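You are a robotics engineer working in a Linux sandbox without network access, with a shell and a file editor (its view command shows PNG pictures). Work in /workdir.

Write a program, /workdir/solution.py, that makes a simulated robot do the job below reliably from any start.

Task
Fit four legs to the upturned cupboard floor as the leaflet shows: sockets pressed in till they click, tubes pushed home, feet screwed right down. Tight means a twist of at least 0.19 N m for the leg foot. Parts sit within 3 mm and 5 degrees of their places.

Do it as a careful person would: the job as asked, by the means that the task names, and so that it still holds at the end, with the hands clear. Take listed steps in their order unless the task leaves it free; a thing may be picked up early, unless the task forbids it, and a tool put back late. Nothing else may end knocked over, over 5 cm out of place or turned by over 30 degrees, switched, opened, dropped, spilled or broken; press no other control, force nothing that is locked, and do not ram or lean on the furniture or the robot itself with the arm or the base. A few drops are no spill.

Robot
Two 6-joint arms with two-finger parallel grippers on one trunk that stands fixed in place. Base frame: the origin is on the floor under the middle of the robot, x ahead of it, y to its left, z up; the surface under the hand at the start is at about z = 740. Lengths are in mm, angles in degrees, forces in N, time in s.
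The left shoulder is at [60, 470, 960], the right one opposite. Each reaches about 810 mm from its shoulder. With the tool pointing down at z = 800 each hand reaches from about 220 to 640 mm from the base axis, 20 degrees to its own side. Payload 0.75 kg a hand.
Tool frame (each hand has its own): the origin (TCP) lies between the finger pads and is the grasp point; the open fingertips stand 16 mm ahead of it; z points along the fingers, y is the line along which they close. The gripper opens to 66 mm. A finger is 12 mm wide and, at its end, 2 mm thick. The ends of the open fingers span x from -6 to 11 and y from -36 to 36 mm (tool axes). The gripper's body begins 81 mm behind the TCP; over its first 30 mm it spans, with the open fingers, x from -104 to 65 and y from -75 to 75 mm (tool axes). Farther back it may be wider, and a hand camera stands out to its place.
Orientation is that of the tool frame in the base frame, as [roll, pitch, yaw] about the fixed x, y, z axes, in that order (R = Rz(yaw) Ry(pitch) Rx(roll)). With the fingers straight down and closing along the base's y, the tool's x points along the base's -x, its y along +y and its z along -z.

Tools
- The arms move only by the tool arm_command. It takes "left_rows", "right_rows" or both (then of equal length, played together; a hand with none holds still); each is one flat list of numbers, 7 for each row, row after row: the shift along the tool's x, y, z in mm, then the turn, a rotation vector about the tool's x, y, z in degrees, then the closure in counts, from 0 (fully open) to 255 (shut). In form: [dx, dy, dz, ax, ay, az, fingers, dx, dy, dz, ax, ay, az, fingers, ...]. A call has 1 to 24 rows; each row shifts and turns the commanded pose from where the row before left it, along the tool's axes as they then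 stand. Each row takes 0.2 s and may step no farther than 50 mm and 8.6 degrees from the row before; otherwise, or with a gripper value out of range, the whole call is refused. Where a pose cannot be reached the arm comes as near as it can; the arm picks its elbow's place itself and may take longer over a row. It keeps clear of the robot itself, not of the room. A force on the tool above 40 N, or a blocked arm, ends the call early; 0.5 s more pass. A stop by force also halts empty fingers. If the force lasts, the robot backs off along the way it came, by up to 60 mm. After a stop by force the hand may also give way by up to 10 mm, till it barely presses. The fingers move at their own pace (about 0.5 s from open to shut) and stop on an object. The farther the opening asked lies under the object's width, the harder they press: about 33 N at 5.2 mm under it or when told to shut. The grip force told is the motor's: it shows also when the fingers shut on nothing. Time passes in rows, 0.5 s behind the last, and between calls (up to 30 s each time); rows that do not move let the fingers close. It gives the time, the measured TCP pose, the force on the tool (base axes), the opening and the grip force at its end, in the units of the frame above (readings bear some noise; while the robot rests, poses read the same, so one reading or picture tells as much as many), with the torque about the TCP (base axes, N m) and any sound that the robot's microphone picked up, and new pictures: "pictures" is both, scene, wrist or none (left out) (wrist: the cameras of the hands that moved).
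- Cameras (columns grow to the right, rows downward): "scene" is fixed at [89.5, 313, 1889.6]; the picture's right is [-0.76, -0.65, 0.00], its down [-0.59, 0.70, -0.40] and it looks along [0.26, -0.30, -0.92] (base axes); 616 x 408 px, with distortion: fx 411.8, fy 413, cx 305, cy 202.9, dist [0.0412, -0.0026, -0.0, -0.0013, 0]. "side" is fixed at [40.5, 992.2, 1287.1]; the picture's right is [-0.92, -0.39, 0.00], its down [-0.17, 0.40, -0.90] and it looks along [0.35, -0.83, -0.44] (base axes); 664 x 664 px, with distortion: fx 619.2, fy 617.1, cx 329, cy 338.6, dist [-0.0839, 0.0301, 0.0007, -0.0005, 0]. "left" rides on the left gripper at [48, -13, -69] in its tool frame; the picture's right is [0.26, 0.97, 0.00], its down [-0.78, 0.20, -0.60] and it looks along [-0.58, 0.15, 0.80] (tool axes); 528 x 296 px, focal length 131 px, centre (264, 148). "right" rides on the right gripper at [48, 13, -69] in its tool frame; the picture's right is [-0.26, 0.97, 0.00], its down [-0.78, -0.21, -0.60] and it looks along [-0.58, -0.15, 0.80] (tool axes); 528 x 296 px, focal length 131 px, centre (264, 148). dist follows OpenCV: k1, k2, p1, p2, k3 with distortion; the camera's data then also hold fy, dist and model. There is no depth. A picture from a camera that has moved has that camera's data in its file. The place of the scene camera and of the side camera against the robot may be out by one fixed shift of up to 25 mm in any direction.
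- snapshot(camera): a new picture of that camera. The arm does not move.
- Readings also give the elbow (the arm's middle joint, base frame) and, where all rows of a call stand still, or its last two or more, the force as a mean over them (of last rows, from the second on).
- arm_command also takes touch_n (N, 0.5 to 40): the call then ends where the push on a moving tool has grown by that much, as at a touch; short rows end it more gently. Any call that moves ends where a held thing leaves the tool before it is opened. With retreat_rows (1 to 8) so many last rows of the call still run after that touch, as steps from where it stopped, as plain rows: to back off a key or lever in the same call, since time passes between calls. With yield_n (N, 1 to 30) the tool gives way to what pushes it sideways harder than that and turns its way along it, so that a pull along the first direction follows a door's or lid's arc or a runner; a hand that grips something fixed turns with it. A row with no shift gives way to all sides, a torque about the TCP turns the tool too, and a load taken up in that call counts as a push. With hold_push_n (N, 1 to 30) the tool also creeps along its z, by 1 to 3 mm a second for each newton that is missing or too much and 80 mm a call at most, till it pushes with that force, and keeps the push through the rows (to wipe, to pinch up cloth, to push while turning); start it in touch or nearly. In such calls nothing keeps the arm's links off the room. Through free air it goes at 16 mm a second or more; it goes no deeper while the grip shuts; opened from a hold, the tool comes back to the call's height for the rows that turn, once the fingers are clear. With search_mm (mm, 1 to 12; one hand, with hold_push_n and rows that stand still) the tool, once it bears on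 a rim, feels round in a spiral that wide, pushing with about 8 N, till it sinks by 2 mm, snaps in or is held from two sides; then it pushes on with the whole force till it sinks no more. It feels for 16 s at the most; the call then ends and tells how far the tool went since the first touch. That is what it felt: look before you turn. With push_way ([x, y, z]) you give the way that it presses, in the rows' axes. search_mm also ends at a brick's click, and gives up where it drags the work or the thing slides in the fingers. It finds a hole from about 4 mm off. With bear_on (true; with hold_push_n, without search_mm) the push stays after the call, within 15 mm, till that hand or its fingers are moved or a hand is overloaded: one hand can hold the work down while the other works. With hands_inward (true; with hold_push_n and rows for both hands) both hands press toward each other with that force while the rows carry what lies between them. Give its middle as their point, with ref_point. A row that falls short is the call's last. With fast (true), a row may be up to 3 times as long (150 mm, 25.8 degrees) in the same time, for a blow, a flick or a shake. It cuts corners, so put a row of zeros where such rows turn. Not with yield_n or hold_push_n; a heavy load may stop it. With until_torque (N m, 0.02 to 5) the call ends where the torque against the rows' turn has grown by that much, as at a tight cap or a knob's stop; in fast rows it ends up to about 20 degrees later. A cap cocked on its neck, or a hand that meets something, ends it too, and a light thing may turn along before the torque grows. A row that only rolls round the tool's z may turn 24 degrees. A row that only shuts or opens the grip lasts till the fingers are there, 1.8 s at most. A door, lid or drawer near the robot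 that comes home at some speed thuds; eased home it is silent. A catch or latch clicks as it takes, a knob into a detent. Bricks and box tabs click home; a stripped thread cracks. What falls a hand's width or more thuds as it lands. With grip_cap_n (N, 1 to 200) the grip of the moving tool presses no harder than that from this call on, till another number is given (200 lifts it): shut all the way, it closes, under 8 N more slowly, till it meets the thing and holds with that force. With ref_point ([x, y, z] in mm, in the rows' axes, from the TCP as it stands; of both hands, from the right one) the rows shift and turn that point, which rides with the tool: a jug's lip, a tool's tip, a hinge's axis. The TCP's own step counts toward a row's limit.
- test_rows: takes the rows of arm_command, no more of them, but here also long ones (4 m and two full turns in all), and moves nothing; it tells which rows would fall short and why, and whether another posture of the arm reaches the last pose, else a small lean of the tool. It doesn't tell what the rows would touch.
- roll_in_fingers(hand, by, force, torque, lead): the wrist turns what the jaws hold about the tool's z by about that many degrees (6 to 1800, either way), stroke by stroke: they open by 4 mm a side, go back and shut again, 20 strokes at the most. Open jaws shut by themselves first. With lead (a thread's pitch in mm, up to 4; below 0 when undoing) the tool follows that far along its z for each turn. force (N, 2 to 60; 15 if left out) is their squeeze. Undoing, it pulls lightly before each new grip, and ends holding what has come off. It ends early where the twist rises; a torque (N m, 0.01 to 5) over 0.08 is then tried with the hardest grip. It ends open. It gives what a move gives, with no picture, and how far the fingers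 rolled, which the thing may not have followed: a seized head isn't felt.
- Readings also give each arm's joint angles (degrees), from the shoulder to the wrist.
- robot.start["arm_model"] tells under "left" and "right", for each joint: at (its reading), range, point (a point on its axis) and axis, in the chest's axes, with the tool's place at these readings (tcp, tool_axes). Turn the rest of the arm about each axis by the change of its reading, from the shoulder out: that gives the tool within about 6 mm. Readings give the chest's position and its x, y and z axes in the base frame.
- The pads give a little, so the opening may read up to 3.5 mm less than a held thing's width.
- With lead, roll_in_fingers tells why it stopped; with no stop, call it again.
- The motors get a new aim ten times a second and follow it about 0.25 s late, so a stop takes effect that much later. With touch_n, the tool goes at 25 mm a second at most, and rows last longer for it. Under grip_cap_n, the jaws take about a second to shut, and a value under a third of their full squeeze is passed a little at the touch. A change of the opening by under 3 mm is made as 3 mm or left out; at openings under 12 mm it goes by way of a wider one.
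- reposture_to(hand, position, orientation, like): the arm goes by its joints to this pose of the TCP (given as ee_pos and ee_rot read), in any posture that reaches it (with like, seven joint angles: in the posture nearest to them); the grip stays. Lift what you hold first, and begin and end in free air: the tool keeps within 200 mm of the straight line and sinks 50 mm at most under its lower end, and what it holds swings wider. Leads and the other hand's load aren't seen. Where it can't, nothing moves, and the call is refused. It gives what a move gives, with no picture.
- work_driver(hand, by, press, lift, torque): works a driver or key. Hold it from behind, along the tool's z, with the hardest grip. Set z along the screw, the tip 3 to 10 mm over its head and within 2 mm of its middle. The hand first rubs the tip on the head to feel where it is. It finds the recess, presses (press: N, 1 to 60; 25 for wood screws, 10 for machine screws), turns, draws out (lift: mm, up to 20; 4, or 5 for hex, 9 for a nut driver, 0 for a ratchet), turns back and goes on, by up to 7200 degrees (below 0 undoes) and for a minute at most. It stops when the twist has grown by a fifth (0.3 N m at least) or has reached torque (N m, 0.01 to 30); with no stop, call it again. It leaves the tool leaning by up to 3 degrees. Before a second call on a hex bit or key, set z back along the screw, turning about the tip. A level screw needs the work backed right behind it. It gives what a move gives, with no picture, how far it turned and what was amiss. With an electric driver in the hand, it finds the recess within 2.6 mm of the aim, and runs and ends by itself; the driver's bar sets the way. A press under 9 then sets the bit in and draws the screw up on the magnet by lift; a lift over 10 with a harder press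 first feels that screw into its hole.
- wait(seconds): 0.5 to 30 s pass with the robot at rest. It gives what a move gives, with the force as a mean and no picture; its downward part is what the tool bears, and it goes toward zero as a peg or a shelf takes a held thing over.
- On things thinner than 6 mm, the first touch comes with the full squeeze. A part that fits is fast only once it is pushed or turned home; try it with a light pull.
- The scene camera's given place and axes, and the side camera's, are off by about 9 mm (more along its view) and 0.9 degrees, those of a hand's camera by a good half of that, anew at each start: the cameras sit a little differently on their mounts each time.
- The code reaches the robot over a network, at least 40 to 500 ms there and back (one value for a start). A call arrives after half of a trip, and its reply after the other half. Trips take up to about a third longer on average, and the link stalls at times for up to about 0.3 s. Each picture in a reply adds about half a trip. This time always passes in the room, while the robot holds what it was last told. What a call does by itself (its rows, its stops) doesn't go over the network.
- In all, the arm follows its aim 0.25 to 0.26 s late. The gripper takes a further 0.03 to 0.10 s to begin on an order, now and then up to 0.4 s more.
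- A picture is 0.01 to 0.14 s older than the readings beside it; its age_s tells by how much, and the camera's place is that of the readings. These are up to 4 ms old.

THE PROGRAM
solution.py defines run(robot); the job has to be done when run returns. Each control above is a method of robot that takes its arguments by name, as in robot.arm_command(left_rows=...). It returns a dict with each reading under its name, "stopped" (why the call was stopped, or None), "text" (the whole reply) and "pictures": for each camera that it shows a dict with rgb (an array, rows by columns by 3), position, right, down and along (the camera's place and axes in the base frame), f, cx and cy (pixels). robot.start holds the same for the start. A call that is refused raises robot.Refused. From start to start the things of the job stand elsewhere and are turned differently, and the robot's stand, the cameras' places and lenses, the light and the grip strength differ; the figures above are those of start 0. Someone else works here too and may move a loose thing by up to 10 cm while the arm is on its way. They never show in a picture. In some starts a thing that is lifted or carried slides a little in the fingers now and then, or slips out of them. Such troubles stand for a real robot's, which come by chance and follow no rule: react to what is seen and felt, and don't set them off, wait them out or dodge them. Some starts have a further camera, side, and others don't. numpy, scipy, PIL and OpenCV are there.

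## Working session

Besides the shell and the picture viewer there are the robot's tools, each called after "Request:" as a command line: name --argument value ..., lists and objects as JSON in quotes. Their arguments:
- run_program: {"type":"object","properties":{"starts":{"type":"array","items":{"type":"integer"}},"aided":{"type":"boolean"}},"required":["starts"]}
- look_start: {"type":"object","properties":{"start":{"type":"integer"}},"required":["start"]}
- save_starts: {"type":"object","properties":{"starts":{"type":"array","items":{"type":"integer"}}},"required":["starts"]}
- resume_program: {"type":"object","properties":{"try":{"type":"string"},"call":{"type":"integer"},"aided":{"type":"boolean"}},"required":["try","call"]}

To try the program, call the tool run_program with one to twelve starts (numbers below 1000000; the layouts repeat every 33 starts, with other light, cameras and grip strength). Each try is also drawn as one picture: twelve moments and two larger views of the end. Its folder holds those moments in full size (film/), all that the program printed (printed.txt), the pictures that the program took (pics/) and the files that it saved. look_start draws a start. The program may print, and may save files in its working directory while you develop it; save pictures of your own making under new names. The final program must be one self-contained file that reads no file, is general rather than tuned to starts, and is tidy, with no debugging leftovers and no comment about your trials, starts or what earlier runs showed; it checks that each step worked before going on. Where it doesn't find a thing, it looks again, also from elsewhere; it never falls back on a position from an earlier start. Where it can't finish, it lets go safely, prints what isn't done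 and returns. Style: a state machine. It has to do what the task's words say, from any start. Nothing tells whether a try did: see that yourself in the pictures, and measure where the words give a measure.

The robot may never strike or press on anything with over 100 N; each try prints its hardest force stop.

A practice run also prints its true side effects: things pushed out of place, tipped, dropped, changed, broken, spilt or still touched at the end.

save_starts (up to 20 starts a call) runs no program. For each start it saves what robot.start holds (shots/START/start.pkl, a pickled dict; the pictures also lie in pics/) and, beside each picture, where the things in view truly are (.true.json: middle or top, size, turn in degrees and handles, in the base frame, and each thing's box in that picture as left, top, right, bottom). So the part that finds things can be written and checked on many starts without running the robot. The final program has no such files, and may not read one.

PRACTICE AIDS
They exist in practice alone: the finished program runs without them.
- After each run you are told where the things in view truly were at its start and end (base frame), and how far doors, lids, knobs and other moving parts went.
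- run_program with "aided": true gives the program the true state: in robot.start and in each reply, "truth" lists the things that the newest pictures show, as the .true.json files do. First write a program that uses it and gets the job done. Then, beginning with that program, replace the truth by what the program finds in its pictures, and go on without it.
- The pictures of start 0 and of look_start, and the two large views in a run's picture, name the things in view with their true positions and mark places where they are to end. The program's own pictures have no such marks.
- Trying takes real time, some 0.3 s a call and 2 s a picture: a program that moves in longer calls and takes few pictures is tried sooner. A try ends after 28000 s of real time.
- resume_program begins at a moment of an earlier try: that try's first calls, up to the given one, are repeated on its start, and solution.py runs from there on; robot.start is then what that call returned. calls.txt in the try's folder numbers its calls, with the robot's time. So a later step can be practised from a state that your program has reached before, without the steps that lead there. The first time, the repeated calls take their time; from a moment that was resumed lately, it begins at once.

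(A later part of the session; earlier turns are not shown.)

```bash
cd /workdir && grep -n "===\|!!!" runs/029_start0/log.txt | grep -v CHOOSE | cut -c1-120 | tail -42; awk '/=== SCREW/{f=1} f{print; n++} n>75{exit}' runs/029_start0/log.txt | cut -c1-175
```

```text
553:=== FIT call 370 t 720 
574:=== PICK call 383 t 744 left foot(554.2,474.2,756.4 t0.0) pitch 0 open 66 -> hole 2
589:=== PICK call 390 t 755 left foot(552.7,475.8,756.1 t0.0) pitch 0 open 66 -> hole 2
604:=== PICK call 397 t 766 left foot(552.9,476.0,756.0 t0.0) pitch 0 open 66 -> hole 2
619:=== PICK call 404 t 777 left foot(552.8,475.9,756.1 t0.0) pitch 0 open 66 -> hole 2
634:=== PICK call 411 t 787 left foot(552.8,475.9,756.0 t0.0) pitch 0 open 66 -> hole 2
649:=== PICK call 418 t 798 left foot(552.9,476.0,756.1 t0.0) pitch 0 open 66 -> hole 2
664:=== PICK call 425 t 808 left foot(552.9,475.7,756.1 t0.0) pitch 0 open 66 -> hole 2
679:=== PICK call 432 t 818 left foot(552.8,475.7,756.2 t0.0) pitch 0 open 66 -> hole 2
694:=== PICK call 439 t 828 left foot(552.8,475.9,755.6 t0.0) pitch 0 open 66 -> hole 2
709:=== PICK call 446 t 838 left foot(552.7,475.8,756.5 t0.0) pitch 0 open 66 -> hole 2
724:=== PICK call 453 t 848 left foot(552.9,475.8,755.9 t0.0) pitch 0 open 66 -> hole 2
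739:=== PICK call 460 t 859 left foot(552.9,476.0,755.9 t0.0) pitch 0 open 66 -> hole 2
754:=== PICK call 467 t 869 left foot(553.0,475.9,756.4 t0.0) pitch 0 open 66 -> hole 2
769:=== PICK call 474 t 880 left foot(552.9,475.8,756.4 t0.0) pitch 0 open 66 -> hole 2
784:=== PICK call 481 t 890 left foot(552.9,475.9,755.6 t0.0) pitch 0 open 66 -> hole 2
799:=== PICK call 488 t 901 left foot(552.8,475.7,756.1 t0.0) pitch 0 open 66 -> hole 2
814:=== PICK call 495 t 911 left foot(553.1,475.9,756.2 t0.0) pitch 0 open 66 -> hole 2
829:=== PICK call 502 t 921 left foot(552.9,476.0,755.9 t0.0) pitch 0 open 66 -> hole 2
844:=== PICK call 509 t 931 left foot(552.9,475.9,756.0 t0.0) pitch 0 open 66 -> hole 2
859:=== PICK call 516 t 942 left foot(553.0,475.9,756.1 t0.0) pitch 0 open 66 -> hole 2
874:=== PICK call 523 t 952 left foot(552.9,475.8,755.7 t0.0) pitch 0 open 66 -> hole 2
889:=== PICK call 530 t 962 left foot(552.8,475.8,756.2 t0.0) pitch 0 open 66 -> hole 2
904:=== PICK call 537 t 973 left foot(552.9,475.8,756.0 t0.0) pitch 0 open 66 -> hole 2
919:=== PICK call 544 t 984 left foot(552.9,475.5,756.1 t0.0) pitch 0 open 66 -> hole 2
934:=== PICK call 551 t 994 left foot(553.0,475.7,756.2 t0.0) pitch 0 open 66 -> hole 2
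949:=== PICK call 558 t 1005 left foot(553.0,475.7,756.3 t0.0) pitch 0 open 66 -> hole 2
964:=== PICK call 565 t 1016 left foot(552.8,475.8,755.9 t0.0) pitch 0 open 66 -> hole 2
979:=== PICK call 572 t 1026 left foot(552.7,476.0,756.1 t0.0) pitch 0 open 66 -> hole 2
994:=== PICK call 579 t 1036 right foot(531.1,-336.8,758.4 t0.0) pitch 0 open 66 -> hole 3
1009:=== FIT call 589 t 1060 
1032:=== SCREW call 604 t 1087 
1104:!!! TROUBLE the fingers did not close on the foot as they should
1105:=== RECOVER call 660 t 1208 
1124:=== SCREW call 671 t 1224 
1132:!!! TROUBLE the foot is not on its tube
1133:=== RECOVER call 676 t 1237 
1152:=== SCREW call 687 t 1254 
1162:!!! TROUBLE the foot is not on its tube
1163:=== RECOVER call 694 t 1270 
1182:=== SCREW call 705 t 1287 
1190:!!! TROUBLE the foot is not on its tube
=== SCREW call 604 t 1087 
 605 1087.8 r rest<open                  P  456.2  -73.2 934.4 z   0.6   2.2 q6  -56 F   0.0   0.9  -4.2 M -0.01 e [-0.1 -1.8 -1.2 -0.2  0.1  0.3] g 65.6  
 606 1091.1 r travel<go                  P  452.6  -75.9 941.7 z   0.1  -0.1 q6 -152 F  -4.6  -5.5  -1.4 M -0.11 e [ 0.1 -0.5 -1.1  0.1  0.3 -0.6] g 65.6  
 607 1093.6 r hook<settle                P  451.3  -72.8 931.8 z  -0.3  -0.0 q6 -154 F   0.5  -0.3   1.7 M  0.11 e [ 0.2 -0.5 -0.9 -0.0  0.4  0.4] g 65.6  
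 608 1094.5 r look<see_foot              P  451.2  -72.9 931.6 z  -0.3  -0.0 q6 -154 F   1.9   1.2   2.3 M  0.08 e [ 0.2 -0.4 -1.0 -0.0  0.5  0.4] g 65.6  
       TRUE tube(453,-76,823.0 t0 y153) sock(453,-77,765.5 t0 y-91) foot(453,-76,890.0 t0 y10) pane(366,56,758.0 t0 y-89)
       see_panel 0.0s (array([368.1,  70.7, 757.8]), array([0.1, 0.0, 0.5]))
       see_foot 0.1s ('foot(452.3,-72.8,887.6 t0.0)', np.float64(10.2))
 609 1095.9 r trim<settle                P  450.5  -73.5 930.5 z  -0.6  -0.4 q6 -154 F -10.7 -11.5  -2.6 M  0.05 e [ 0.2 -0.6 -0.8 -0.3 -0.2  0.4] g 65.6  
 610 1097.2 r trim<settle                P  452.6  -73.5 930.6 z   0.2  -0.5 q6 -154 F  -6.0  -7.1  -0.8 M  0.08 e [ 0.1 -0.6 -0.9  0.1 -0.2  0.4] g 65.6  
 611 1099.6 r advance<advance_to         P  453.8  -71.1 907.6 z   0.6  -0.0 q6 -154 F   0.2  -0.6   1.6 M  0.07 e [ 0.1 -0.5 -0.1  0.1 -0.3  0.2] g 65.6  
 612 1100.9 r advance<advance_to         P  454.1  -70.9 902.2 z   0.6  -0.0 q6 -154 F   0.1  -1.3   2.4 M  0.11 e [ 0.1 -0.7 -0.0  0.1 -0.3  0.2] g 65.6  
 613 1102.7 r rest<shut                  P  454.4  -70.8 901.9 z   0.6  -0.0 q6 -154 F   1.4   0.8   4.0 M  0.06 e [ 0.1 -0.8  0.1  0.1 -0.3  0.2] g 52.4  
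 614 1105.0 r press<stroke               P  454.9  -70.2 901.6 z   0.7  -0.0 q6 -154 F  -1.1  -1.5  16.9 M  0.03 e [ 0.1  1.3  0.4  0.2 -0.1  0.4] g 52.4  
 615 1108.9 r roll<stroke                P  452.8  -69.9 897.7 z   0.0  -0.4 q6  162 F   1.0   0.4  16.9 M  0.09 e [ 0.0  0.7  0.7  0.0 -0.6  0.2] g 52.3  
 616 1111.0 r relax<stroke               P  453.3  -69.7 899.9 z  -0.2  -0.3 q6  161 F -11.5 -11.5  -1.3 M -0.07 e [-0.1 -1.3 -0.7  0.0 -0.6  0.1] g 52.3  
 617 1112.2 r rest<open                  P  454.1  -68.3 900.2 z   0.0   0.0 q6  161 F  -7.2  -7.1  -1.9 M -0.04 e [-0.1 -1.3 -0.5 -0.1 -0.3  0.2] g 66.0  
 618 1113.1 r look<<lambda>              P  454.2  -68.3 900.4 z   0.1   0.1 q6  162 F  -5.4  -5.0  -1.8 M -0.01 e [-0.1 -1.2 -0.7 -0.0 -0.1  0.1] g 66.0  
       TRUE tube(453,-77,823.0 t0 y148) sock(453,-77,765.5 t0 y-91) foot(453,-76,886.5 t0 y55) pane(366,56,758.0 t0 y-89)
       stroke 0.1s ('3.88', '')
 619 1117.1 r roll<screw_down            P  454.8  -69.0 899.3 z   0.2  -0.1 q6 -153 F   1.2   1.3  -1.2 M -0.08 e [-0.1 -1.3 -0.7  0.2 -0.1 -0.7] g 66.0  
 620 1118.9 r rest<shut                  P  455.0  -69.0 899.5 z   0.2  -0.0 q6 -153 F   2.3   2.2  -0.2 M  0.03 e [-0.0 -1.3 -0.8  0.1 -0.0  0.0] g 52.3  
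 621 1121.2 r press<stroke               P  455.5  -68.7 898.6 z   0.1  -0.0 q6 -153 F   0.6   0.1  15.5 M  0.10 e [-0.1  1.0  0.3  0.3 -0.1 -0.0] g 52.3  
 622 1122.9 r press<stroke               P  455.6  -68.7 898.5 z  -0.0  -0.1 q6 -153 F  -4.6  -4.6  15.4 M -0.07 e [-0.1  1.1  0.8  0.2 -0.4 -0.0] g 52.3  
 623 1124.6 r press<stroke               P  455.8  -68.7 898.4 z   0.1   0.1 q6 -153 F   0.0   0.5  19.5 M -0.07 e [-0.1  1.5  0.7  0.2 -0.2 -0.1] g 52.3  
 624 1128.5 r roll<stroke                P  453.1  -69.4 894.4 z  -0.7  -0.4 q6  161 F   0.8   0.8  18.2 M  0.10 e [-0.1  1.2  0.6 -0.1 -0.6  0.4] g 52.1  
 625 1130.6 r relax<stroke               P  454.0  -68.8 895.9 z  -0.7  -0.4 q6  162 F  -9.0 -10.5  -0.4 M -0.02 e [-0.1 -1.4 -0.6  0.2 -0.5 -0.1] g 52.0  
 626 1131.8 r rest<open                  P  454.8  -67.4 896.0 z  -0.6  -0.0 q6  162 F  -1.3  -1.3  -1.2 M -0.02 e [-0.1 -1.5 -0.4  0.1 -0.2 -0.2] g 66.0  
 627 1132.7 r look<<lambda>              P  454.8  -67.4 896.1 z  -0.6  -0.0 q6  162 F   1.6   1.6  -0.8 M -0.01 e [-0.1 -1.5 -0.4  0.1 -0.2 -0.2] g 66.0  
       TRUE tube(453,-77,823.0 t0 y141) sock(453,-77,765.5 t0 y-91) foot(453,-76,883.5 t0 y101) pane(366,56,758.0 t0 y-89)
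       stroke 0.1s ('3.97', '')
 628 1136.7 r roll<screw_down            P  455.3  -66.9 895.9 z  -0.4   0.2 q6 -153 F   3.5   3.7  -0.5 M -0.14 e [-0.1 -1.4 -0.6  0.1  0.1 -0.4] g 66.0  
 629 1138.5 r rest<shut                  P  455.7  -67.0 896.0 z  -0.2   0.3 q6 -153 F   8.3   8.9   1.9 M  0.04 e [-0.1 -1.3 -0.8  0.1  0.4 -0.2] g 52.3  
 630 1140.8 r press<stroke               P  455.9  -66.3 895.3 z  -0.4   0.2 q6 -153 F   1.5   0.8  13.8 M  0.09 e [-0.2  0.6  0.4  0.2 -0.3 -0.1] g 52.3  
 631 1142.5 r press<stroke               P  456.2  -66.4 895.1 z  -0.4   0.2 q6 -153 F  -5.1  -5.8  15.1 M -0.02 e [-0.1  1.0  0.8  0.2 -0.4 -0.1] g 52.3  
 632 1144.2 r press<stroke               P  456.8  -66.8 894.7 z  -0.5   0.3 q6 -153 F  -0.7  -0.8  19.1 M -0.03 e [-0.0  1.4  1.0  0.1 -0.3 -0.0] g 52.3  
 633 1148.1 r roll<stroke                P  457.0  -69.6 889.5 z  -0.8  -0.3 q6  162 F  -2.8  -4.1  16.1 M  0.13 e [ 0.1  1.0  0.7  0.3 -0.4  0.1] g 51.6  
 634 1150.2 r relax<stroke               P  457.4  -68.9 890.2 z  -0.9  -0.3 q6  162 F   0.3   1.6  -0.5 M -0.05 e [-0.1 -1.4 -0.8  0.1 -0.4  0.1] g 51.6  
 635 1151.5 r rest<open                  P  458.5  -67.5 890.5 z  -0.7   0.1 q6  162 F   2.3   2.7  -0.6 M -0.06 e [-0.1 -1.4 -0.6 -0.0  0.0 -0.0] g 65.6  
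 636 1152.4 r look<<lambda>              P  458.6  -67.6 890.6 z  -0.7   0.1 q6  162 F   2.9   3.3  -0.1 M -0.03 e [-0.1 -1.4 -0.6 -0.0 -0.0  0.0] g 65.6  
       TRUE tube(453,-76,823.0 t0 y137) sock(453,-77,765.5 t0 y-92) foot(453,-76,879.5 t0 y149) pane(366,56,758.0 t0 y-89)
       stroke 0.1s ('5.22', '')
 637 1156.4 r roll<screw_down            P  458.6  -68.2 892.7 z  -0.6   0.0 q6 -153 F  -4.6  -4.3  -1.2 M -0.09 e [-0.1 -1.2 -0.6  0.1 -0.2 -0.3] g 65.6  
 638 1158.2 r rest<shut                  P  459.7  -67.6 892.8 z  -0.4   0.2 q6 -153 F   2.9   3.1   1.6 M  0.01 e [-0.1 -1.3 -0.4  0.1 -0.1 -0.3] g 52.2  
 639 1160.5 r press<stroke               P  460.1  -67.3 892.1 z  -0.6   0.1 q6 -153 F  -7.0  -7.6  12.4 M  0.01 e [-0.1  0.8  0.4  0.2 -0.3  0.1] g 52.2  
 640 1162.2 r press<stroke               P  460.6  -67.1 891.9 z  -0.6   0.1 q6 -153 F  -6.3  -6.9  17.7 M  0.02 e [-0.1  1.3  1.1  0.2 -0.5  0.1] g 52.2  
 641 1166.0 r roll<stroke                P  460.9  -68.5 888.8 z  -0.7  -0.2 q6  162 F   2.5   2.8  18.1 M  0.07 e [-0.0  1.1  0.9  0.3 -0.4  0.2] g 51.4  
 642 1168.1 r relax<stroke               P  461.3  -68.5 890.0 z  -1.0  -0.3 q6  162 F -10.0 -10.4   1.4 M  0.03 e [-0.1 -1.5 -0.5  0.1 -0.8  0.1] g 51.4  
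 643 1169.4 r rest<open                  P  461.7  -67.3 890.9 z  -0.9   0.1 q6  162 F  -7.6  -7.8  -2.3 M -0.01 e [-0.1 -1.4 -0.5 -0.1 -0.5  0.2] g 66.0  
 644 1170.3 r look<<lambda>              P  461.8  -67.2 891.1 z  -0.9   0.1 q6  162 F  -6.1  -6.5  -1.9 M -0.03 e [-0.1 -1.5 -0.3 -0.1 -0.6  0.2] g 66.0  
       TRUE tube(454,-77,823.5 t1 y-17) sock(453,-77,766.0 t1 y170) foot(455,-78,878.5 t1 y-155) pane(366,57,758.0 t0 y-89)
       stroke 0.1s ('3.07', '')
 645 1174.3 r roll<screw_down            P  461.6  -65.8 892.7 z  -0.8   0.3 q6 -152 F  -3.3  -2.7  -1.1 M -0.08 e [-0.2 -1.4 -0.0 -0.1 -0.7 -0.4] g 66.0  
 646 1175.6 r rest<shut                  P  461.9  -65.9 892.7 z  -0.6   0.2 q6 -152 F  -4.7  -4.3  -0.4 M -0.02 e [-0.2 -1.4 -0.0  0.0 -0.7 -0.4] g 52.9  
 647 1177.9 r press<stroke               P  462.7  -64.8 891.6 z  -0.7   0.2 q6 -152 F   2.3   1.8  16.5 M  0.09 e [-0.2  0.9  0.9  0.2 -0.3 -0.1] g 52.9  
 648 1181.8 r roll<stroke                P  461.8  -66.6 887.6 z  -1.6  -0.2 q6  162 F  -0.3  -0.7  15.1 M  0.17 e [ 0.0  0.4  1.0 -0.1 -0.8  0.4] g 51.6  
 649 1183.7 r relax<stroke               P  461.7  -66.6 888.6 z  -1.7  -0.3 q6  162 F  -9.4 -10.9   0.0 M -0.01 e [-0.1 -1.2 -1.0  0.2 -0.4 -0.1] g 51.6  
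 650 1185.0 r rest<open                  P  463.0  -64.7 891.8 z  -1.4   0.3 q6  162 F  -8.8  -8.3  -2.5 M -0.05 e [-0.1 -1.2 -0.4 -0.0 -0.4 -0.0] g 65.6  
 651 1185.9 r look<<lambda>              P  463.1  -64.7 891.9 z  -1.4   0.3 q6  162 F  -8.3  -8.2  -2.4 M -0.03 e [-0.1 -1.3 -0.3 -0.0 -0.5 -0.0] g 65.6  
       TRUE tube(454,-75,823.5 t1 y32) sock(453,-76,766.5 t1 y163) foot(455,-74,878.5 t1 y-106) pane(366,57,758.0 t0 y-89)
       stroke 0.1s ('3.96', '')
 652 1189.8 r roll<screw_down            P  464.2  -62.0 894.9 z  -0.9   0.8 q6 -152 F   1.4   1.8   0.9 M -0.07 e [-0.2 -1.3  0.4  0.0 -0.4 -0.3] g 65.6  
 653 1191.7 r rest<shut                  P  464.2  -62.2 894.8 z  -0.9   0.8 q6 -152 F   2.7   3.1   1.5 M -0.01 e [-0.2 -1.3  0.2  0.0 -0.3 -0.3] g 52.6  
 654 1194.0 r press<stroke               P  464.7  -61.3 893.5 z  -1.2   0.7 q6 -152 F   1.4   1.4  16.3 M  0.13 e [-0.1  0.8  1.1  0.1 -0.5  0.0] g 52.6  
 655 1197.8 r roll<stroke                P  468.9  -67.5 889.2 z  -1.4  -0.2 q6  162 F  -4.9  -7.6  12.1 M  0.13 e [ 0.4  0.3  1.3  0.5 -0.9  0.6] g 50.5  
 656 1199.9 r relax<stroke               P  469.6  -66.8 891.2 z  -1.6  -0.2 q6  162 F  -3.5  -3.4   0.0 M -0.02 e [-0.1 -1.7 -0.0  0.2 -1.0 -0.0] g 50.5  
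 657 1201.2 r rest<open                  P  470.6  -65.2 893.6 z  -1.3   0.3 q6  162 F  -5.7  -6.0  -1.5 M -0.02 e [-0.1 -1.6  0.3 -0.0 -0.8 -0.0] g 66.0  
 658 1202.1 r look<<lambda>              P  470.7  -65.2 893.9 z  -1.3   0.3 q6  162 F  -8.7  -8.8  -2.5 M  0.03 e [-0.1 -1.6  0.4 -0.0 -0.9 -0.0] g 66.0  
       TRUE tube(456,-77,824.0 t3 y95) sock(453,-77,767.0 t3 y66) foot(459,-78,879.0 t3 y-44) pane(366,57,758.0 t0 y-89)
       stroke 0.1s ('4.35', '')
 659 1206.1 r roll<screw_down            P  472.2  -65.9 893.3 z  -1.1   0.4 q6 -152 F   4.3   3.8   0.6 M -0.08 e [ 0.0 -1.6  0.3  0.1 -0.6 -0.4] g 66.0 pop 
 660 1207.6 r rest<shut                  P  472.2  -65.9 891.0 z  -1.0   0.3 q6 -152 F   4.9   4.8   0.0 M -0.08 e [-0.0 -1.6 -0.2  0.2 -0.1 -0.2] g 0.0  
!!! TROUBLE the fingers did not close on the foot as they should
=== RECOVER call 660 t 1208 
 661 1208.7 r relax<get_clear            P  473.4  -64.0 896.7 z  -0.6   1.0 q6 -152 F  -3.8  -3.5  -0.9 M -0.12 e [-0.1 -1.0 -0.5  0.0 -0.3  0.2] g 0.0  
 662 1209.8 r rest<get_clear             P  473.5  -63.9 896.8 z  -0.7   1.1 q6 -153 F  -3.7  -3.3  -0.6 M -0.07 e [-0.1 -1.0 -0.5 -0.1 -0.3  0.2] g 0.0  
```

```bash
cd /workdir && wc -l src/*.py && cat src/g_arm.py
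```

```text
   124 src/a_geometry.py
    59 src/b_kinematics.py
   292 src/c_view.py
   199 src/d_parts.py
    74 src/e_calibration.py
   264 src/f_survey.py
   230 src/g_arm.py
   363 src/h_planning.py
   363 src/i_skills.py
   211 src/j_job.py
    95 src/z_debug.py
  2274 total


# ---------------------------------------------------------------------------------------------
# Moving an arm
# ---------------------------------------------------------------------------------------------

class Trouble(Exception):
    """A step did not go as planned."""


class Stopped(Trouble):
    """The robot ended a move early."""


class Arm:
    """Steers one arm in its joints, making up for their play, sag and softness.

    aim holds the joint angles of the commanded pose and q the measured ones. A joint follows its
    aim only once the friction is overcome; sense tells which way each one was last drawn.
    """

    PLAY = np.array([0.6, 1.1, 1.0, 0.25, 0.4, 0.6])
    SAG = np.array([0.0, -0.9, -0.3, 0.0, 0.0, 0.0])
    STIFFNESS = np.array([4.1, 4.1, 4.1, 1.5, 1.5, 1.0])

    def __init__(self, robot, side):
        self.robot, self.side = robot, side
        self.sign = 1 if side == "left" else -1
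        self.shoulder = np.add(robot.start["chest position"], robot.start["arm_model"][side]["point"][1])
        self.held, self.closure, self.heard = None, 0, ""
        self.read(robot.start)
        mount = inverse(forward(self.shoulder, self.q)) @ camera_pose(robot.start["pictures"][side])
        self.calibration = Calibration(self.shoulder, mount)
        self.aim, self.sense, self.slack = self.q.copy(), np.zeros(6), np.zeros(6)

    @property
    def tool(self):
        return self.calibration.tool(self.q)

    @property
    def load(self):
        """The held part in the base frame."""
        return self.held.moved(self.tool)

    @property
    def grips(self):
        return self.closure == 255 and self.opening > 20

    def read(self, reply):
        def value(name):
            return reply[f"{self.side}_{name}"]
        rotation = Rotation.from_euler("xyz", value("ee_rot"), degrees=True).as_matrix()
        self.q = backward(self.shoulder, pose(rotation, value("ee_pos")))
        self.force = np.array(reply.get(f"{self.side}_mean force", value("wrist_force")))
        self.opening, self.readings = value("finger_gap"), value("joint angles")
        self.heard += str(reply.get("heard", ""))

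    def send(self, rows, **options):
        reply = self.robot.arm_command(**{f"{self.side}_rows": [float(x) for x in np.ravel(rows)]}, **options)
        self.read(reply)
        if "stopped in row" in (reply["stopped"] or ""):
            self.aim, self.sense, self.slack = self.q.copy(), np.zeros(6), self.SAG
            raise Stopped(reply["stopped"])
        if self.held and not self.grips:
            raise Trouble(f"the {self.held.kind} slipped out of the {self.side} hand")
        return reply

    def rows_to(self, goal, step):
        """Rows that take the aim to the goal, evenly in the joints and at most step mm apart."""
        rolling = np.abs(goal - self.aim)[:5].max() < 1e-6
        for count in itertools.count(1):
            frames = [forward(self.shoulder, q) for q in np.linspace(self.aim, goal, count + 1)]
            moves = [inverse(a) @ b for a, b in zip(frames, frames[1:])]
            rows = np.array([[*move[:3, 3], *to_rotvec(move[:3, :3]), self.closure] for move in moves])
            if (np.linalg.norm(rows[:, :3], axis=1).max() <= step
                    and np.linalg.norm(rows[:, 3:6], axis=1).max() <= (23.0 if rolling else 8.4)):
                break
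        if rolling:
            rows[:, :5] = 0.0
        self.aim = np.array(goal)
        return list(rows)

    def follow(self, aims, step, rest=1, **options):
        """Plays a series of aims and then some rows at rest."""
        rows = [row for aim in aims for row in self.rows_to(aim, step)] + [[0] * 6 + [self.closure]] * rest
        while len(rows) > 24:
            self.send(rows[:22])
            rows = rows[22:]
        return self.send(rows, **options)

    def anchor(self):
        """Makes the robot's commanded pose equal to the aim; for use in free air."""
        frame = forward(self.shoulder, self.aim)
        angles = Rotation.from_matrix(frame[:3, :3]).as_euler("xyz", degrees=True)
        self.read(self.robot.reposture_to(hand=self.side, position=frame[:3, 3].tolist(),
                                          orientation=angles.tolist(), like=list(self.readings)))

    def travel(self, route):
        """Goes through free air by way of some postures."""
        self.follow([q + self.SAG for q in route], 32 if self.held else 45)
        self.sense, self.slack = np.zeros(6), self.SAG

    def sense_for(self, q, way):
        change = self.calibration.joints(shifted(self.calibration.tool(q), 10 * unit(way))) - q
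        return np.where(change < -0.03, -1.0, 1.0)

    def turn_round(self, changes):
        """How far the aims have to move before the joints follow these changes."""
        sense = np.where(np.abs(changes) > 0.1, np.sign(changes), self.sense)
        taken_up = (sense - self.sense) * self.PLAY / 2
        self.sense, self.slack = sense, self.slack + taken_up
        return taken_up

    def hook(self, target, sense):
        """Moves the joints to a target so that each arrives in the given sense."""
        error = target - self.q
        ahead = error * sense
        hooked = (self.sense != sense) | (ahead < -0.06)
        unknown = self.PLAY * (self.sense != sense) * np.where(self.sense == 0, 0.3, 0.8)
        goal = self.aim + np.where(hooked | (ahead > 0), error, 0) + sense * unknown
        start = np.where(hooked & (ahead < 1.6 * self.PLAY), goal - sense * 1.6 * self.PLAY, self.aim)
        shares = ([0, 0] if np.any(start != self.aim) else []) + [0.45, 0.75, 0.92, 1]
        self.follow([start + (goal - start) * share for share in shares], 12)
        self.sense = sense

    def trim(self, tip, offset):
        """Shifts a point of the tool a little by the wrist joints alone, which have the least play."""
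        here = transform(self.tool, tip)
        slopes = [transform(self.calibration.tool(self.q + step), tip) - here for step in np.eye(6)[3:5]]
        changes = np.r_[0, 0, 0, np.linalg.lstsq(np.transpose(slopes), offset, rcond=None)[0], 0]
        self.follow([self.aim + changes + self.turn_round(changes) / 2], 12, rest=2)

    def settle(self, tool, way=-UP, tip=(0, 0, 0), tolerance=1.0):
        """Brings a point of the tool onto its line of approach, with the play taken up for that way."""
        target = self.calibration.joints(tool)
        sense = self.sense_for(target, way)
        for _ in range(5):
            miss = transform(self.tool, tip) - transform(tool, tip)
            along = miss @ unit(way)
            aside = miss - along * unit(way)
            if (not np.array_equal(sense[:3], self.sense[:3]) or np.linalg.norm(aside) > 3.2 or abs(along) > 4.0
                    or angle_between(self.tool[:3, 2], tool[:3, 2]) > 1.5):
                self.hook(target, sense)
            elif np.linalg.norm(aside) > tolerance:
                self.trim(tip, -aside)
            else:
                break
        self.slack = self.aim - self.q

    def advance(self, offset, step=4.0, force=(0, 0, 0)):
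        """Shifts the tool a short way in a straight line, on which it builds up a force."""
        here, count = self.tool, int(np.ceil(np.linalg.norm(offset) / 15))
        changes = [self.calibration.joints(shifted(here, np.multiply(offset, k / count))) - self.q
                   + self.give(force) * k / count for k in range(1, count + 1)]
        taken_up = self.turn_round(changes[-1])
        self.follow([self.aim + taken_up + change for change in [0] + changes], step)

    def advance_to(self, point, way, step, tolerance=2.5):
        """Advances along a way until the tool is level with a point; gives by how much it misses the point."""
        for _ in range(3):
            rest = (point - self.tool[:3, 3]) @ way
            if rest > tolerance:
                self.advance(way * rest, step)
        return np.linalg.norm(point - self.tool[:3, 3])

    def stir(self, angle):
        """Swings the wrist in a spiral, out to an angle and back."""
        turns = np.linspace(0, 1, 23)[1:]
        radii = angle * np.interp(turns, (0, 0.1, 0.55, 0.85, 1), (0, 0.5, 1, 1, 0))
        swings = [(0, 0, 0, *heading(1100 * turn)[:2] * radius, 0) for turn, radius in zip(turns, radii)]
        self.follow(self.aim + np.array(swings), 12, rest=2)

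    def give(self, force, q=None):
        """How far the aim has to lead the joints for the tool to exert a force."""
        return joint_torques(self.shoulder, self.q if q is None else q, force) / self.STIFFNESS

    def press(self, *levels, until=None):
        """Presses straight down until the force reads each level in turn, or until a sound is heard."""
        start, lead = self.tool, self.give(-UP)
        for newtons in np.repeat(levels, 3):
            missing = min(newtons - self.force[2], 38.0 - np.linalg.norm(self.force))
            if missing > 2.0 and not (until and until in self.heard):
                exerted = lead @ (self.aim - self.q - self.slack) / (lead @ lead)
                sunk = self.calibration.joints(shifted(start, UP * (self.tool[2, 3] - start[2, 3])))
                goal = sunk + self.slack + lead * (exerted + 0.9 * missing)
                self.follow(np.linspace(self.aim, goal, 4)[1:], 6, rest=2)

    def shove(self, newtons):
        """Adds a short push to a press; the robot's force limit ends it."""
        with contextlib.suppress(Stopped):
            self.follow([self.aim + self.give(-UP * newtons)], 50)

    def drag(self, goal, force):
        """Draws the tool to a place in stages, each of which makes up for the last, while it exerts a force."""
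        start = self.tool[:3, 3]
        length = np.linalg.norm(goal - start)
        for done in [*np.arange(18, length - 10, 30), length, length]:
            offset = start + unit(goal - start) * done - self.tool[:3, 3]
            if np.linalg.norm(offset) > 2.0:
                self.advance(offset, 5, force)
                force = 0 * force

    def relax(self):
        """Takes all load off the tool without moving it."""
        self.follow([self.q + self.slack - self.sense * self.PLAY / 2], 6)
        self.slack = self.slack - self.sense * self.PLAY / 2
        self.sense = np.zeros(6)

    def roll(self, angle):
        self.follow([self.aim + (0, 0, 0, 0, 0, angle)], 1, rest=2)

    def rest(self):
        self.follow([], 0, rest=2)

    def open(self, opening=FULL_OPENING):
        self.held = None
        self.closure = int(round(255 * (1 - opening / FULL_OPENING)))
        self.rest()

    def shut(self):
        self.closure = 255
        self.rest()

    def picture(self):
        return self.follow([], 0, pictures="wrist")["pictures"][self.side]

    def look(self):
        view = View(self.picture(), self.calibration.camera(self.q))
        view.block_hand(self.tool, self.opening, 1.5)
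        return view
```

```bash
cd /workdir && cat src/i_skills.py
```

```text
# ---------------------------------------------------------------------------------------------
# Skills: looking, picking, placing, fitting, screwing and sliding
# ---------------------------------------------------------------------------------------------

# Poses from which an arm is calibrated: place from the panel's middle (y towards the arm's side),
# height, roll of the hand, lean, and direction of the lean.
CALIBRATION_POSES = [(-20, 80, 990, 0, 0, 0), (-60, 80, 930, -90, 0, 0), (-60, 20, 930, -160, 0, 0),
                     (-80, 130, 930, -40, 25, -70), (0, 80, 930, 0, 25, 0), (-60, 80, 930, 90, 0, 0),
                     (-60, 80, 930, 160, 0, 0), (-80, 150, 930, 40, 25, 70), (-130, 190, 940, 0, -20, 0),
                     (-80, 120, 905, -30, 0, 0)]

# How far above its fitted place a part is when it first meets its seat.
ENTRY = {"socket": 13.0, "tube": 23.0, "foot": 26.0}
THREAD_DEPTH = 12.0
HOVER = 7.0
STROKE = 315.0


def park(arm, planner=None):
    goal = backward(arm.shoulder, pose(tool_down(-88 * arm.sign), arm.shoulder + (10, -255 * arm.sign, 100)))
    if np.abs(goal - arm.q).max() > 3:
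        arm.travel(planner.route(arm, goal) if planner else [goal])
        arm.anchor()


def calibration_shots(arm, panel):
    shots = []
    for x, y, z, roll, lean, direction in CALIBRATION_POSES:
        place = np.array([*transform(panel, (x, y * arm.sign, 0))[:2], z])
        rotation = tool_down(bearing(arm, place) + direction * arm.sign, lean) @ rot_z((roll + direction) * arm.sign)
        limit = 545 + WRIST_TO_TCP * np.sin(np.radians(lean)) * np.cos(np.radians(direction)) - max(0, z - 930) / 2
        place -= heading(bearing(arm, place)) * max(0.0, distance_from(arm, place) - limit)
        arm.travel([arm.calibration.joints(pose(rotation, place))])
        picture = arm.picture()
        shots.append((arm.q, picture))
    return shots


def motion_between(old, new):
    """The least motion that takes one pose of a part to another."""
    return about(old.centre, turn_onto(old.axis, new.axis), new.centre - old.centre)


class Skills:
    """What an arm can do on the table; each skill checks its result and raises Trouble if it fails."""

    def __init__(self, world):
        self.world, self.planner = world, Planner(world)

    def go(self, arm, tool):
        arm.travel(self.planner.route(arm, arm.calibration.joints(tool)))

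    # --- looking -----------------------------------------------------------------------------

    def look_at(self, arm, point, distance=200.0, aside=0.0):
        """A view of a point from above, or None if the arm has no place for it."""
        for lean in (0, 15, 30, 45):
            rotation = from_rotvec(heading(bearing(arm, point)) * aside) @ tool_down(bearing(arm, point), lean)
            tool = backed_off(pose(rotation, point), distance)
            if self.planner.easiest(arm, [[tool]], arm.opening, arm.held):
                self.go(arm, tool)
                return arm.look()
        return None

    def sweep(self, arm, count):
        """Views of all the table that is nearer to this arm than to the other; each count has its own."""
        views = []
        for ring, radius in enumerate((300, 470, 640)):
            for angle in np.arange(-80 - 11 * (count % 3), 60, np.degrees(230 / radius))[::(-1) ** ring]:
                point = np.array([*(arm.shoulder + radius * heading(angle * arm.sign))[:2], LIP_Z])
                if self.world.inside_table(point) > -10 and point[1] * arm.sign > -40:
                    views.append(self.look_at(arm, point))
        return [view for view in views if view]

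    def look_around(self, arm, point):
        """Looks at a place from two sides and notes the loose parts there."""
        point = np.array([*point[:2], LIP_Z])
        views = [view for view in (self.look_at(arm, point, 190.0, aside) for aside in (15, -15)) if view]
        if views:
            self.see_panel(views[-1], point)
            update_parts(views, self.world, point, 160.0)

    def see_panel(self, view, near, load=None, guesses=()):
        """The panel as this view shows it, truest at the place near; the world takes it over."""
        busy = view.blocked | view.mask(outline_of(self.world.parts() + ([load] if load else [])), grow=3)
        pivot = np.array([*near[:2], BOARD_Z])
        around = [shifted(self.world.panel, (x, y, 0)) for x in (-24, 0, 24) for y in (-24, 0, 24)]
        for starts, needed in (([self.world.panel, *guesses], 0.7), ([*around, *guesses], 0.55)):
            frames = [align([view], lambda v, frame: panel_edges(v, frame, busy), start, pivot,
                            (0.4, 0.4, 2, 8, 8, 2), (7, 5, 3, 2, 2)).frame for start in starts]
            supports = [panel_support(view, frame, busy) * (abs(frame[2, 3] - BOARD_Z) < 8) for frame in frames]
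            if max(supports) > needed:
                self.world.panel = levelled(frames[np.argmax(supports)])
                return frames[np.argmax(supports)]
        return None

    def locate_panel(self, arm):
        """Looks for the panel from above, also where it has been moved."""
        believed = self.world.panel
        for aside, towards_arm in ((0, 0), (15, 80), (-15, 160)):
            point = transform(believed, (-30, towards_arm * arm.sign, 0))
            view = self.look_at(arm, point, 230.0, aside)
            if view and self.see_panel(view, point, arm.held and arm.load, [search_panel(view, believed, 180, 18)]) is not None:
                return
        raise Trouble("the panel is not in sight")

    def see_load(self, arm, view):
        """Measures how the held part sits between the fingers."""
        tool = arm.tool
        others = outline_of(self.world.parts() + [lip_of(self.world.panel)])
        fit = None
        for slides in ([0], [-5, 5, 10, 16]):
            fits = [align_part([view], Part(arm.held.kind, shifted(arm.load.frame, -UP * slide)), others,
                               (0.7, 5, 0.7, 4, 0.7, 4), (6, 4, 3, 2, 2), tool[:3, :3]) for slide in slides]
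            fit = max(fits + ([fit] if fit else []), key=lambda f: f.share)
            if fit.share > 0.75:
                break
        if fit.share > 0.45:
            arm.held = Part(arm.held.kind, inverse(tool) @ fit.frame)

    def see_seat(self, arm, hole, kind):
        """Notes a part that has fallen into the seat for which it was meant."""
        world = self.world
        view = self.look_at(arm, world.hole(hole, FITTED_Z[kind]), 110.0, 15)
        if view is None or self.see_panel(view, world.hole(hole)) is None:
            return
        others = outline_of(world.parts() + [lip_of(world.panel)])
        fits = [align_part([view], standing(kind, *world.hole(hole, FITTED_Z[kind] + height)), others,
                           (2, 2, 2, 2, 2, 4), (4, 3, 2, 2), floor=BOARD_Z) for height in (0, 6, 12)]
        fit = max(fits, key=lambda f: f.share)
        part = Part(kind, fit.frame)
        if fit.found > 15 and fit.share > 0.7 and world.on_seat(part):
            world.loose.append(part)

    # --- picking and placing -----------------------------------------------------------------

    def approach(self, grasp):
        """Goes to a part and looks; gives it, or None if it is not as thought, which the world then knows."""
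        arm, world, planned = grasp.arm, self.world, grasp.part
        arm.open(grasp.opening)
        self.go(arm, backed_off(grasp.tool, 55))
        if not world.on_seat(planned):
            update_parts([arm.look()], world, planned.centre, 70.0)
        for part in world.loose:
            if (part.kind == planned.kind and np.linalg.norm(part.centre - planned.centre) < 12
                    and angle_between(upright_if_nearly(part).axis, planned.axis) < 12):
                return part
        self.look_around(arm, planned.centre)
        return None

    def pick(self, grasp):
        """Picks a part up; False if the grasp has to be planned anew."""
        arm, world, part = grasp.arm, self.world, self.approach(grasp)
        if part is None:
            return False
        tool = motion_between(grasp.part, upright_if_nearly(part)) @ grasp.tool
        way, short = tool[:3, 2], 26.0 if abs(grasp.pitch) > 20 else 23.0
        if self.planner.room([tool, backed_off(tool, short)], grasp.opening, but=part).min() < -1.5:
            return False
        arm.settle(backed_off(tool, short + 4), way, tolerance=2.5)
        fit = align_part([arm.look()], part, outline_of(world.parts(but=part) + [lip_of(world.panel)]),
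                         (2, 2, 2, 4, 4, 2), (5, 3, 2, 2), floor=world.floor(part.centre))
        if fit.share < 0.45:
            arm.advance(-30 * way, 12)
            self.look_around(arm, part.centre)
            return False
        seen = Part(part.kind, fit.frame)
        tool[:3, 3] = transform(seen.frame, UP * GRIP_AT[part.kind][abs(grasp.pitch) > 90])
        arm.settle(backed_off(tool, short + 2), way, tolerance=1.3)
        if arm.advance_to(tool[:3, 3], way, 6) > 5.0:
            raise Trouble(f"the fingers did not get down around the {part.kind}")
        arm.shut()
        if not -4.5 < arm.opening - grasp.width < 2.5:
            raise Trouble(f"the fingers did not close on the {part.kind} as they should")
        held = seen.moved(inverse(arm.tool))
        centred = about(held.centre, turn_onto(held.axis, held.axis * (1, 0, 1)), (0, -held.centre[1], 0))
        arm.held = held.moved(centred)
        world.loose.remove(part)
        arm.advance(UP * 30, 8)
        return True

    def carry(self, arm, target, hover, outlook=None):
        """Takes the held part to a place above the target."""
        tool = self.planner.placing(arm, arm.held, target, arm.opening + 10, hover=hover, outlook=outlook)
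        if tool is None:
            raise Trouble(f"no posture for placing the {target.kind}")
        self.go(arm, shifted(tool, UP * hover))

    def bring(self, arm, target, gap, tolerance):
        """Brings the held part exactly to a gap above the target."""
        goal = Part(target.kind, shifted(target.frame, UP * gap))
        tip = transform(arm.held.frame, UP * SHAPES[target.kind][0, 1])
        arm.settle(motion_between(arm.load, goal) @ arm.tool, tip=tip, tolerance=tolerance)

    def let_go(self, arm, opening, rise=45.0):
        arm.relax()
        arm.open(opening)
        arm.advance(-rise * arm.tool[:3, 2], 10)

    def lower_until_it_rests(self, arm, floor):
        for _ in range(4):
            before = arm.load.points()[:, 2].min()
            way = max(before - floor, 0.0) + 4.5
            arm.advance(-UP * way, 3)
            if arm.load.points()[:, 2].min() > before - way + 2.5:
                return

    def set_down(self, arm, target, opening):
        self.carry(arm, target, 28.0)
        self.see_load(arm, arm.look())
        self.bring(arm, target, 10.0, 3.0)
        self.lower_until_it_rests(arm, self.world.floor(target.centre))
        self.world.loose.append(arm.load)
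        self.let_go(arm, opening)

    def get_clear(self, arm):
        """Takes the load off a hand, lets go of what it does not properly hold, and backs it off."""
        held, arm.held = arm.held, None
        arm.relax()
        arm.rest()
        if held and arm.grips:
            arm.held = held
        else:
            arm.open(min(FULL_OPENING, arm.opening + 16))
        arm.travel([within_reach(arm, shifted(arm.tool, UP * 40) if arm.held else backed_off(arm.tool, 45))])
        arm.anchor()

    # --- fitting -----------------------------------------------------------------------------

    def aim_at_seat(self, arm, hole, gap, nudge, tolerance):
        """Looks and brings the held part over its seat; gives the part as it is to be fitted."""
        kind, view = arm.held.kind, arm.look()
        self.see_load(arm, view)
        panel = self.see_panel(view, self.world.hole(hole), arm.load)
        if panel is None:
            raise Trouble("the panel is not where it was")
        seat = standing(kind, *transform(panel, (*HOLES[hole], FITTED_Z[kind] - BOARD_Z)))
        self.bring(arm, Part(kind, shifted(seat.frame, nudge)), ENTRY[kind] + gap, tolerance)
        return seat

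    def insert(self, arm, hole):
        """Lowers the held part into its seat and gives the part as it is to be fitted."""
        kind = arm.held.kind
        above = standing(kind, *self.world.hole(hole, FITTED_Z[kind] + ENTRY[kind]))
        self.carry(arm, above, 24.0, self.world.corner_way(hole))
        self.aim_at_seat(arm, hole, HOVER + 1, 0.0, 3.0)
        for nudge in [0.0, 0.0] + [1.8 * heading(angle) for angle in range(0, 360, 72)]:
            seat = self.aim_at_seat(arm, hole, HOVER, nudge, 0.9)
            entry = seat.centre[2] + ENTRY[kind]
            arm.advance(UP * (entry - 8.0 - arm.load.centre[2]), 3)
            if arm.load.centre[2] > entry - 3.5:
                arm.press(7)
                arm.stir(1.1)
            if arm.load.centre[2] < entry - 3.5:
                return seat
            arm.advance(UP * (HOVER + 11), 6)
        raise Trouble(f"the {kind} does not find its seat")

    def fit_socket(self, arm, hole):
        self.insert(arm, hole)
        arm.heard = ""
        arm.press(14, 22, 29, 36, until="snap")
        for extra in (12, 24):
            if "snap" not in arm.heard:
                arm.press(20, 34, until="snap")
                arm.shove(extra)
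        if "snap" not in arm.heard:
            raise Trouble("the socket did not click")
        self.world.legs[hole].append("socket")
        self.let_go(arm, 58)

    def fit_tube(self, arm, hole):
        seat = self.insert(arm, hole)
        arm.advance(UP * (seat.centre[2] - 1.0 - arm.load.centre[2]), 4)
        arm.press(15, 28)
        if arm.load.centre[2] > seat.centre[2] + 2.0:
            raise Trouble("the tube does not go home")
        self.world.legs[hole].append("tube")
        self.let_go(arm, 54)

    def start_foot(self, arm, hole):
        seat = self.insert(arm, hole)
        arm.advance(UP * (seat.centre[2] + THREAD_DEPTH - 1.0 - arm.load.centre[2]), 4)
        arm.press(10)
        if arm.load.centre[2] > seat.centre[2] + THREAD_DEPTH + 3.0:
            raise Trouble("the foot does not sit on the thread")
        self.world.legs[hole].append("foot")
        self.let_go(arm, FULL_OPENING, 30)

    # --- screwing ----------------------------------------------------------------------------

    def see_foot(self, arm, hole):
        """Looks at the foot of a leg; gives it and how high it is above its place."""
        world, view = self.world, arm.look()
        panel = self.see_panel(view, world.hole(hole))
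        place = transform(world.panel if panel is None else panel, (*HOLES[hole], FITTED_Z["foot"] - BOARD_Z))
        others = [part for part in world.parts() if np.linalg.norm(part.centre - place) > 70]
        fits = [align_part([view], standing("foot", *(place + UP * height)), outline_of(others + [lip_of(world.panel)]),
                           (0.5, 0.5, 0.5, 4, 4, 4), (6, 4, 3, 2, 2)) for height in (0, THREAD_DEPTH / 2, THREAD_DEPTH)]
        fit = max(fits, key=lambda f: f.share)
        if fit.share < 0.45:
            raise Trouble("the foot is not on its tube")
        return Part("foot", fit.frame), fit.frame[2, 3] - place[2]

    def centre_on_foot(self, arm, hole):
        """Puts the open fingers around a foot on its tube, on its axis and rolled back for a stroke."""
        grip = self.world.hole(hole, FITTED_Z["foot"] + THREAD_DEPTH + GRIP_AT["foot"][0])
        tool = pose(tool_down(bearing(arm, grip)) @ rot_z(-STROKE / 2), grip)
        arm.open()
        self.go(arm, backed_off(tool, 36))
        arm.settle(backed_off(tool, 30), tolerance=2.5)
        foot, height = self.see_foot(arm, hole)
        tool[:3, 3] = transform(foot.frame, UP * GRIP_AT["foot"][0])
        arm.settle(backed_off(tool, 27), tolerance=0.8)
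        if arm.advance_to(tool[:3, 3], -UP, 5) > 4.0:
            raise Trouble("the fingers did not get down around the foot")
        return height

    def stroke(self, arm, forces, angle):
        """Turns the foot once under a push and lets go again; gives how far it went down."""
        arm.shut()
        if not -4.5 < arm.opening - grip_width("foot", GRIP_AT["foot"][0]) < 2.5:
            raise Trouble("the fingers did not close on the foot as they should")
        arm.press(*forces)
        before = arm.tool[2, 3]
        arm.roll(angle)
        descent = before - arm.tool[2, 3]
        arm.relax()
        arm.open()
        return descent

    def screw_down(self, arm, hole):
        self.centre_on_foot(arm, hole)
        for _ in range(12):
            descent = self.stroke(arm, [18], STROKE)
            arm.roll(-STROKE)
            if descent < 0.8:
                break
        self.stroke(arm, [22, 36], 120)
        arm.advance(UP * 30, 10)
        self.see_foot(arm, hole)
        self.world.tight.add(hole)

    # --- sliding the panel -------------------------------------------------------------------

    def slide_panel(self, push):
        """Puts the shut fingers behind an edge of the panel and pushes it."""
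        arm, world, before = push.arm, self.world, self.world.panel
        arm.open(PUSH_OPENING)
        self.go(arm, shifted(push.start, UP * 35))
        arm.settle(shifted(push.start, UP * 18), tolerance=2.0)
        if arm.advance_to(push.start[:3, 3], -UP, 4) > 7.0:
            raise Trouble("the fingers did not get down behind the panel")
        riding_up = np.tan(np.radians(max(0.0, push.slope - 20)))
        arm.drag(push.end[:3, 3], 7.0 * (unit(push.way) - UP * riding_up))
        world.panel = shifted(before, push.way)
        arm.relax()
        arm.advance(UP * 35 - unit(push.way) * 8, 10)
        self.locate_panel(arm)
        if (world.panel - before)[:3, 3] @ unit(push.way) < 0.5 * np.linalg.norm(push.way) - 4:
            raise Trouble("the panel does not slide")
```

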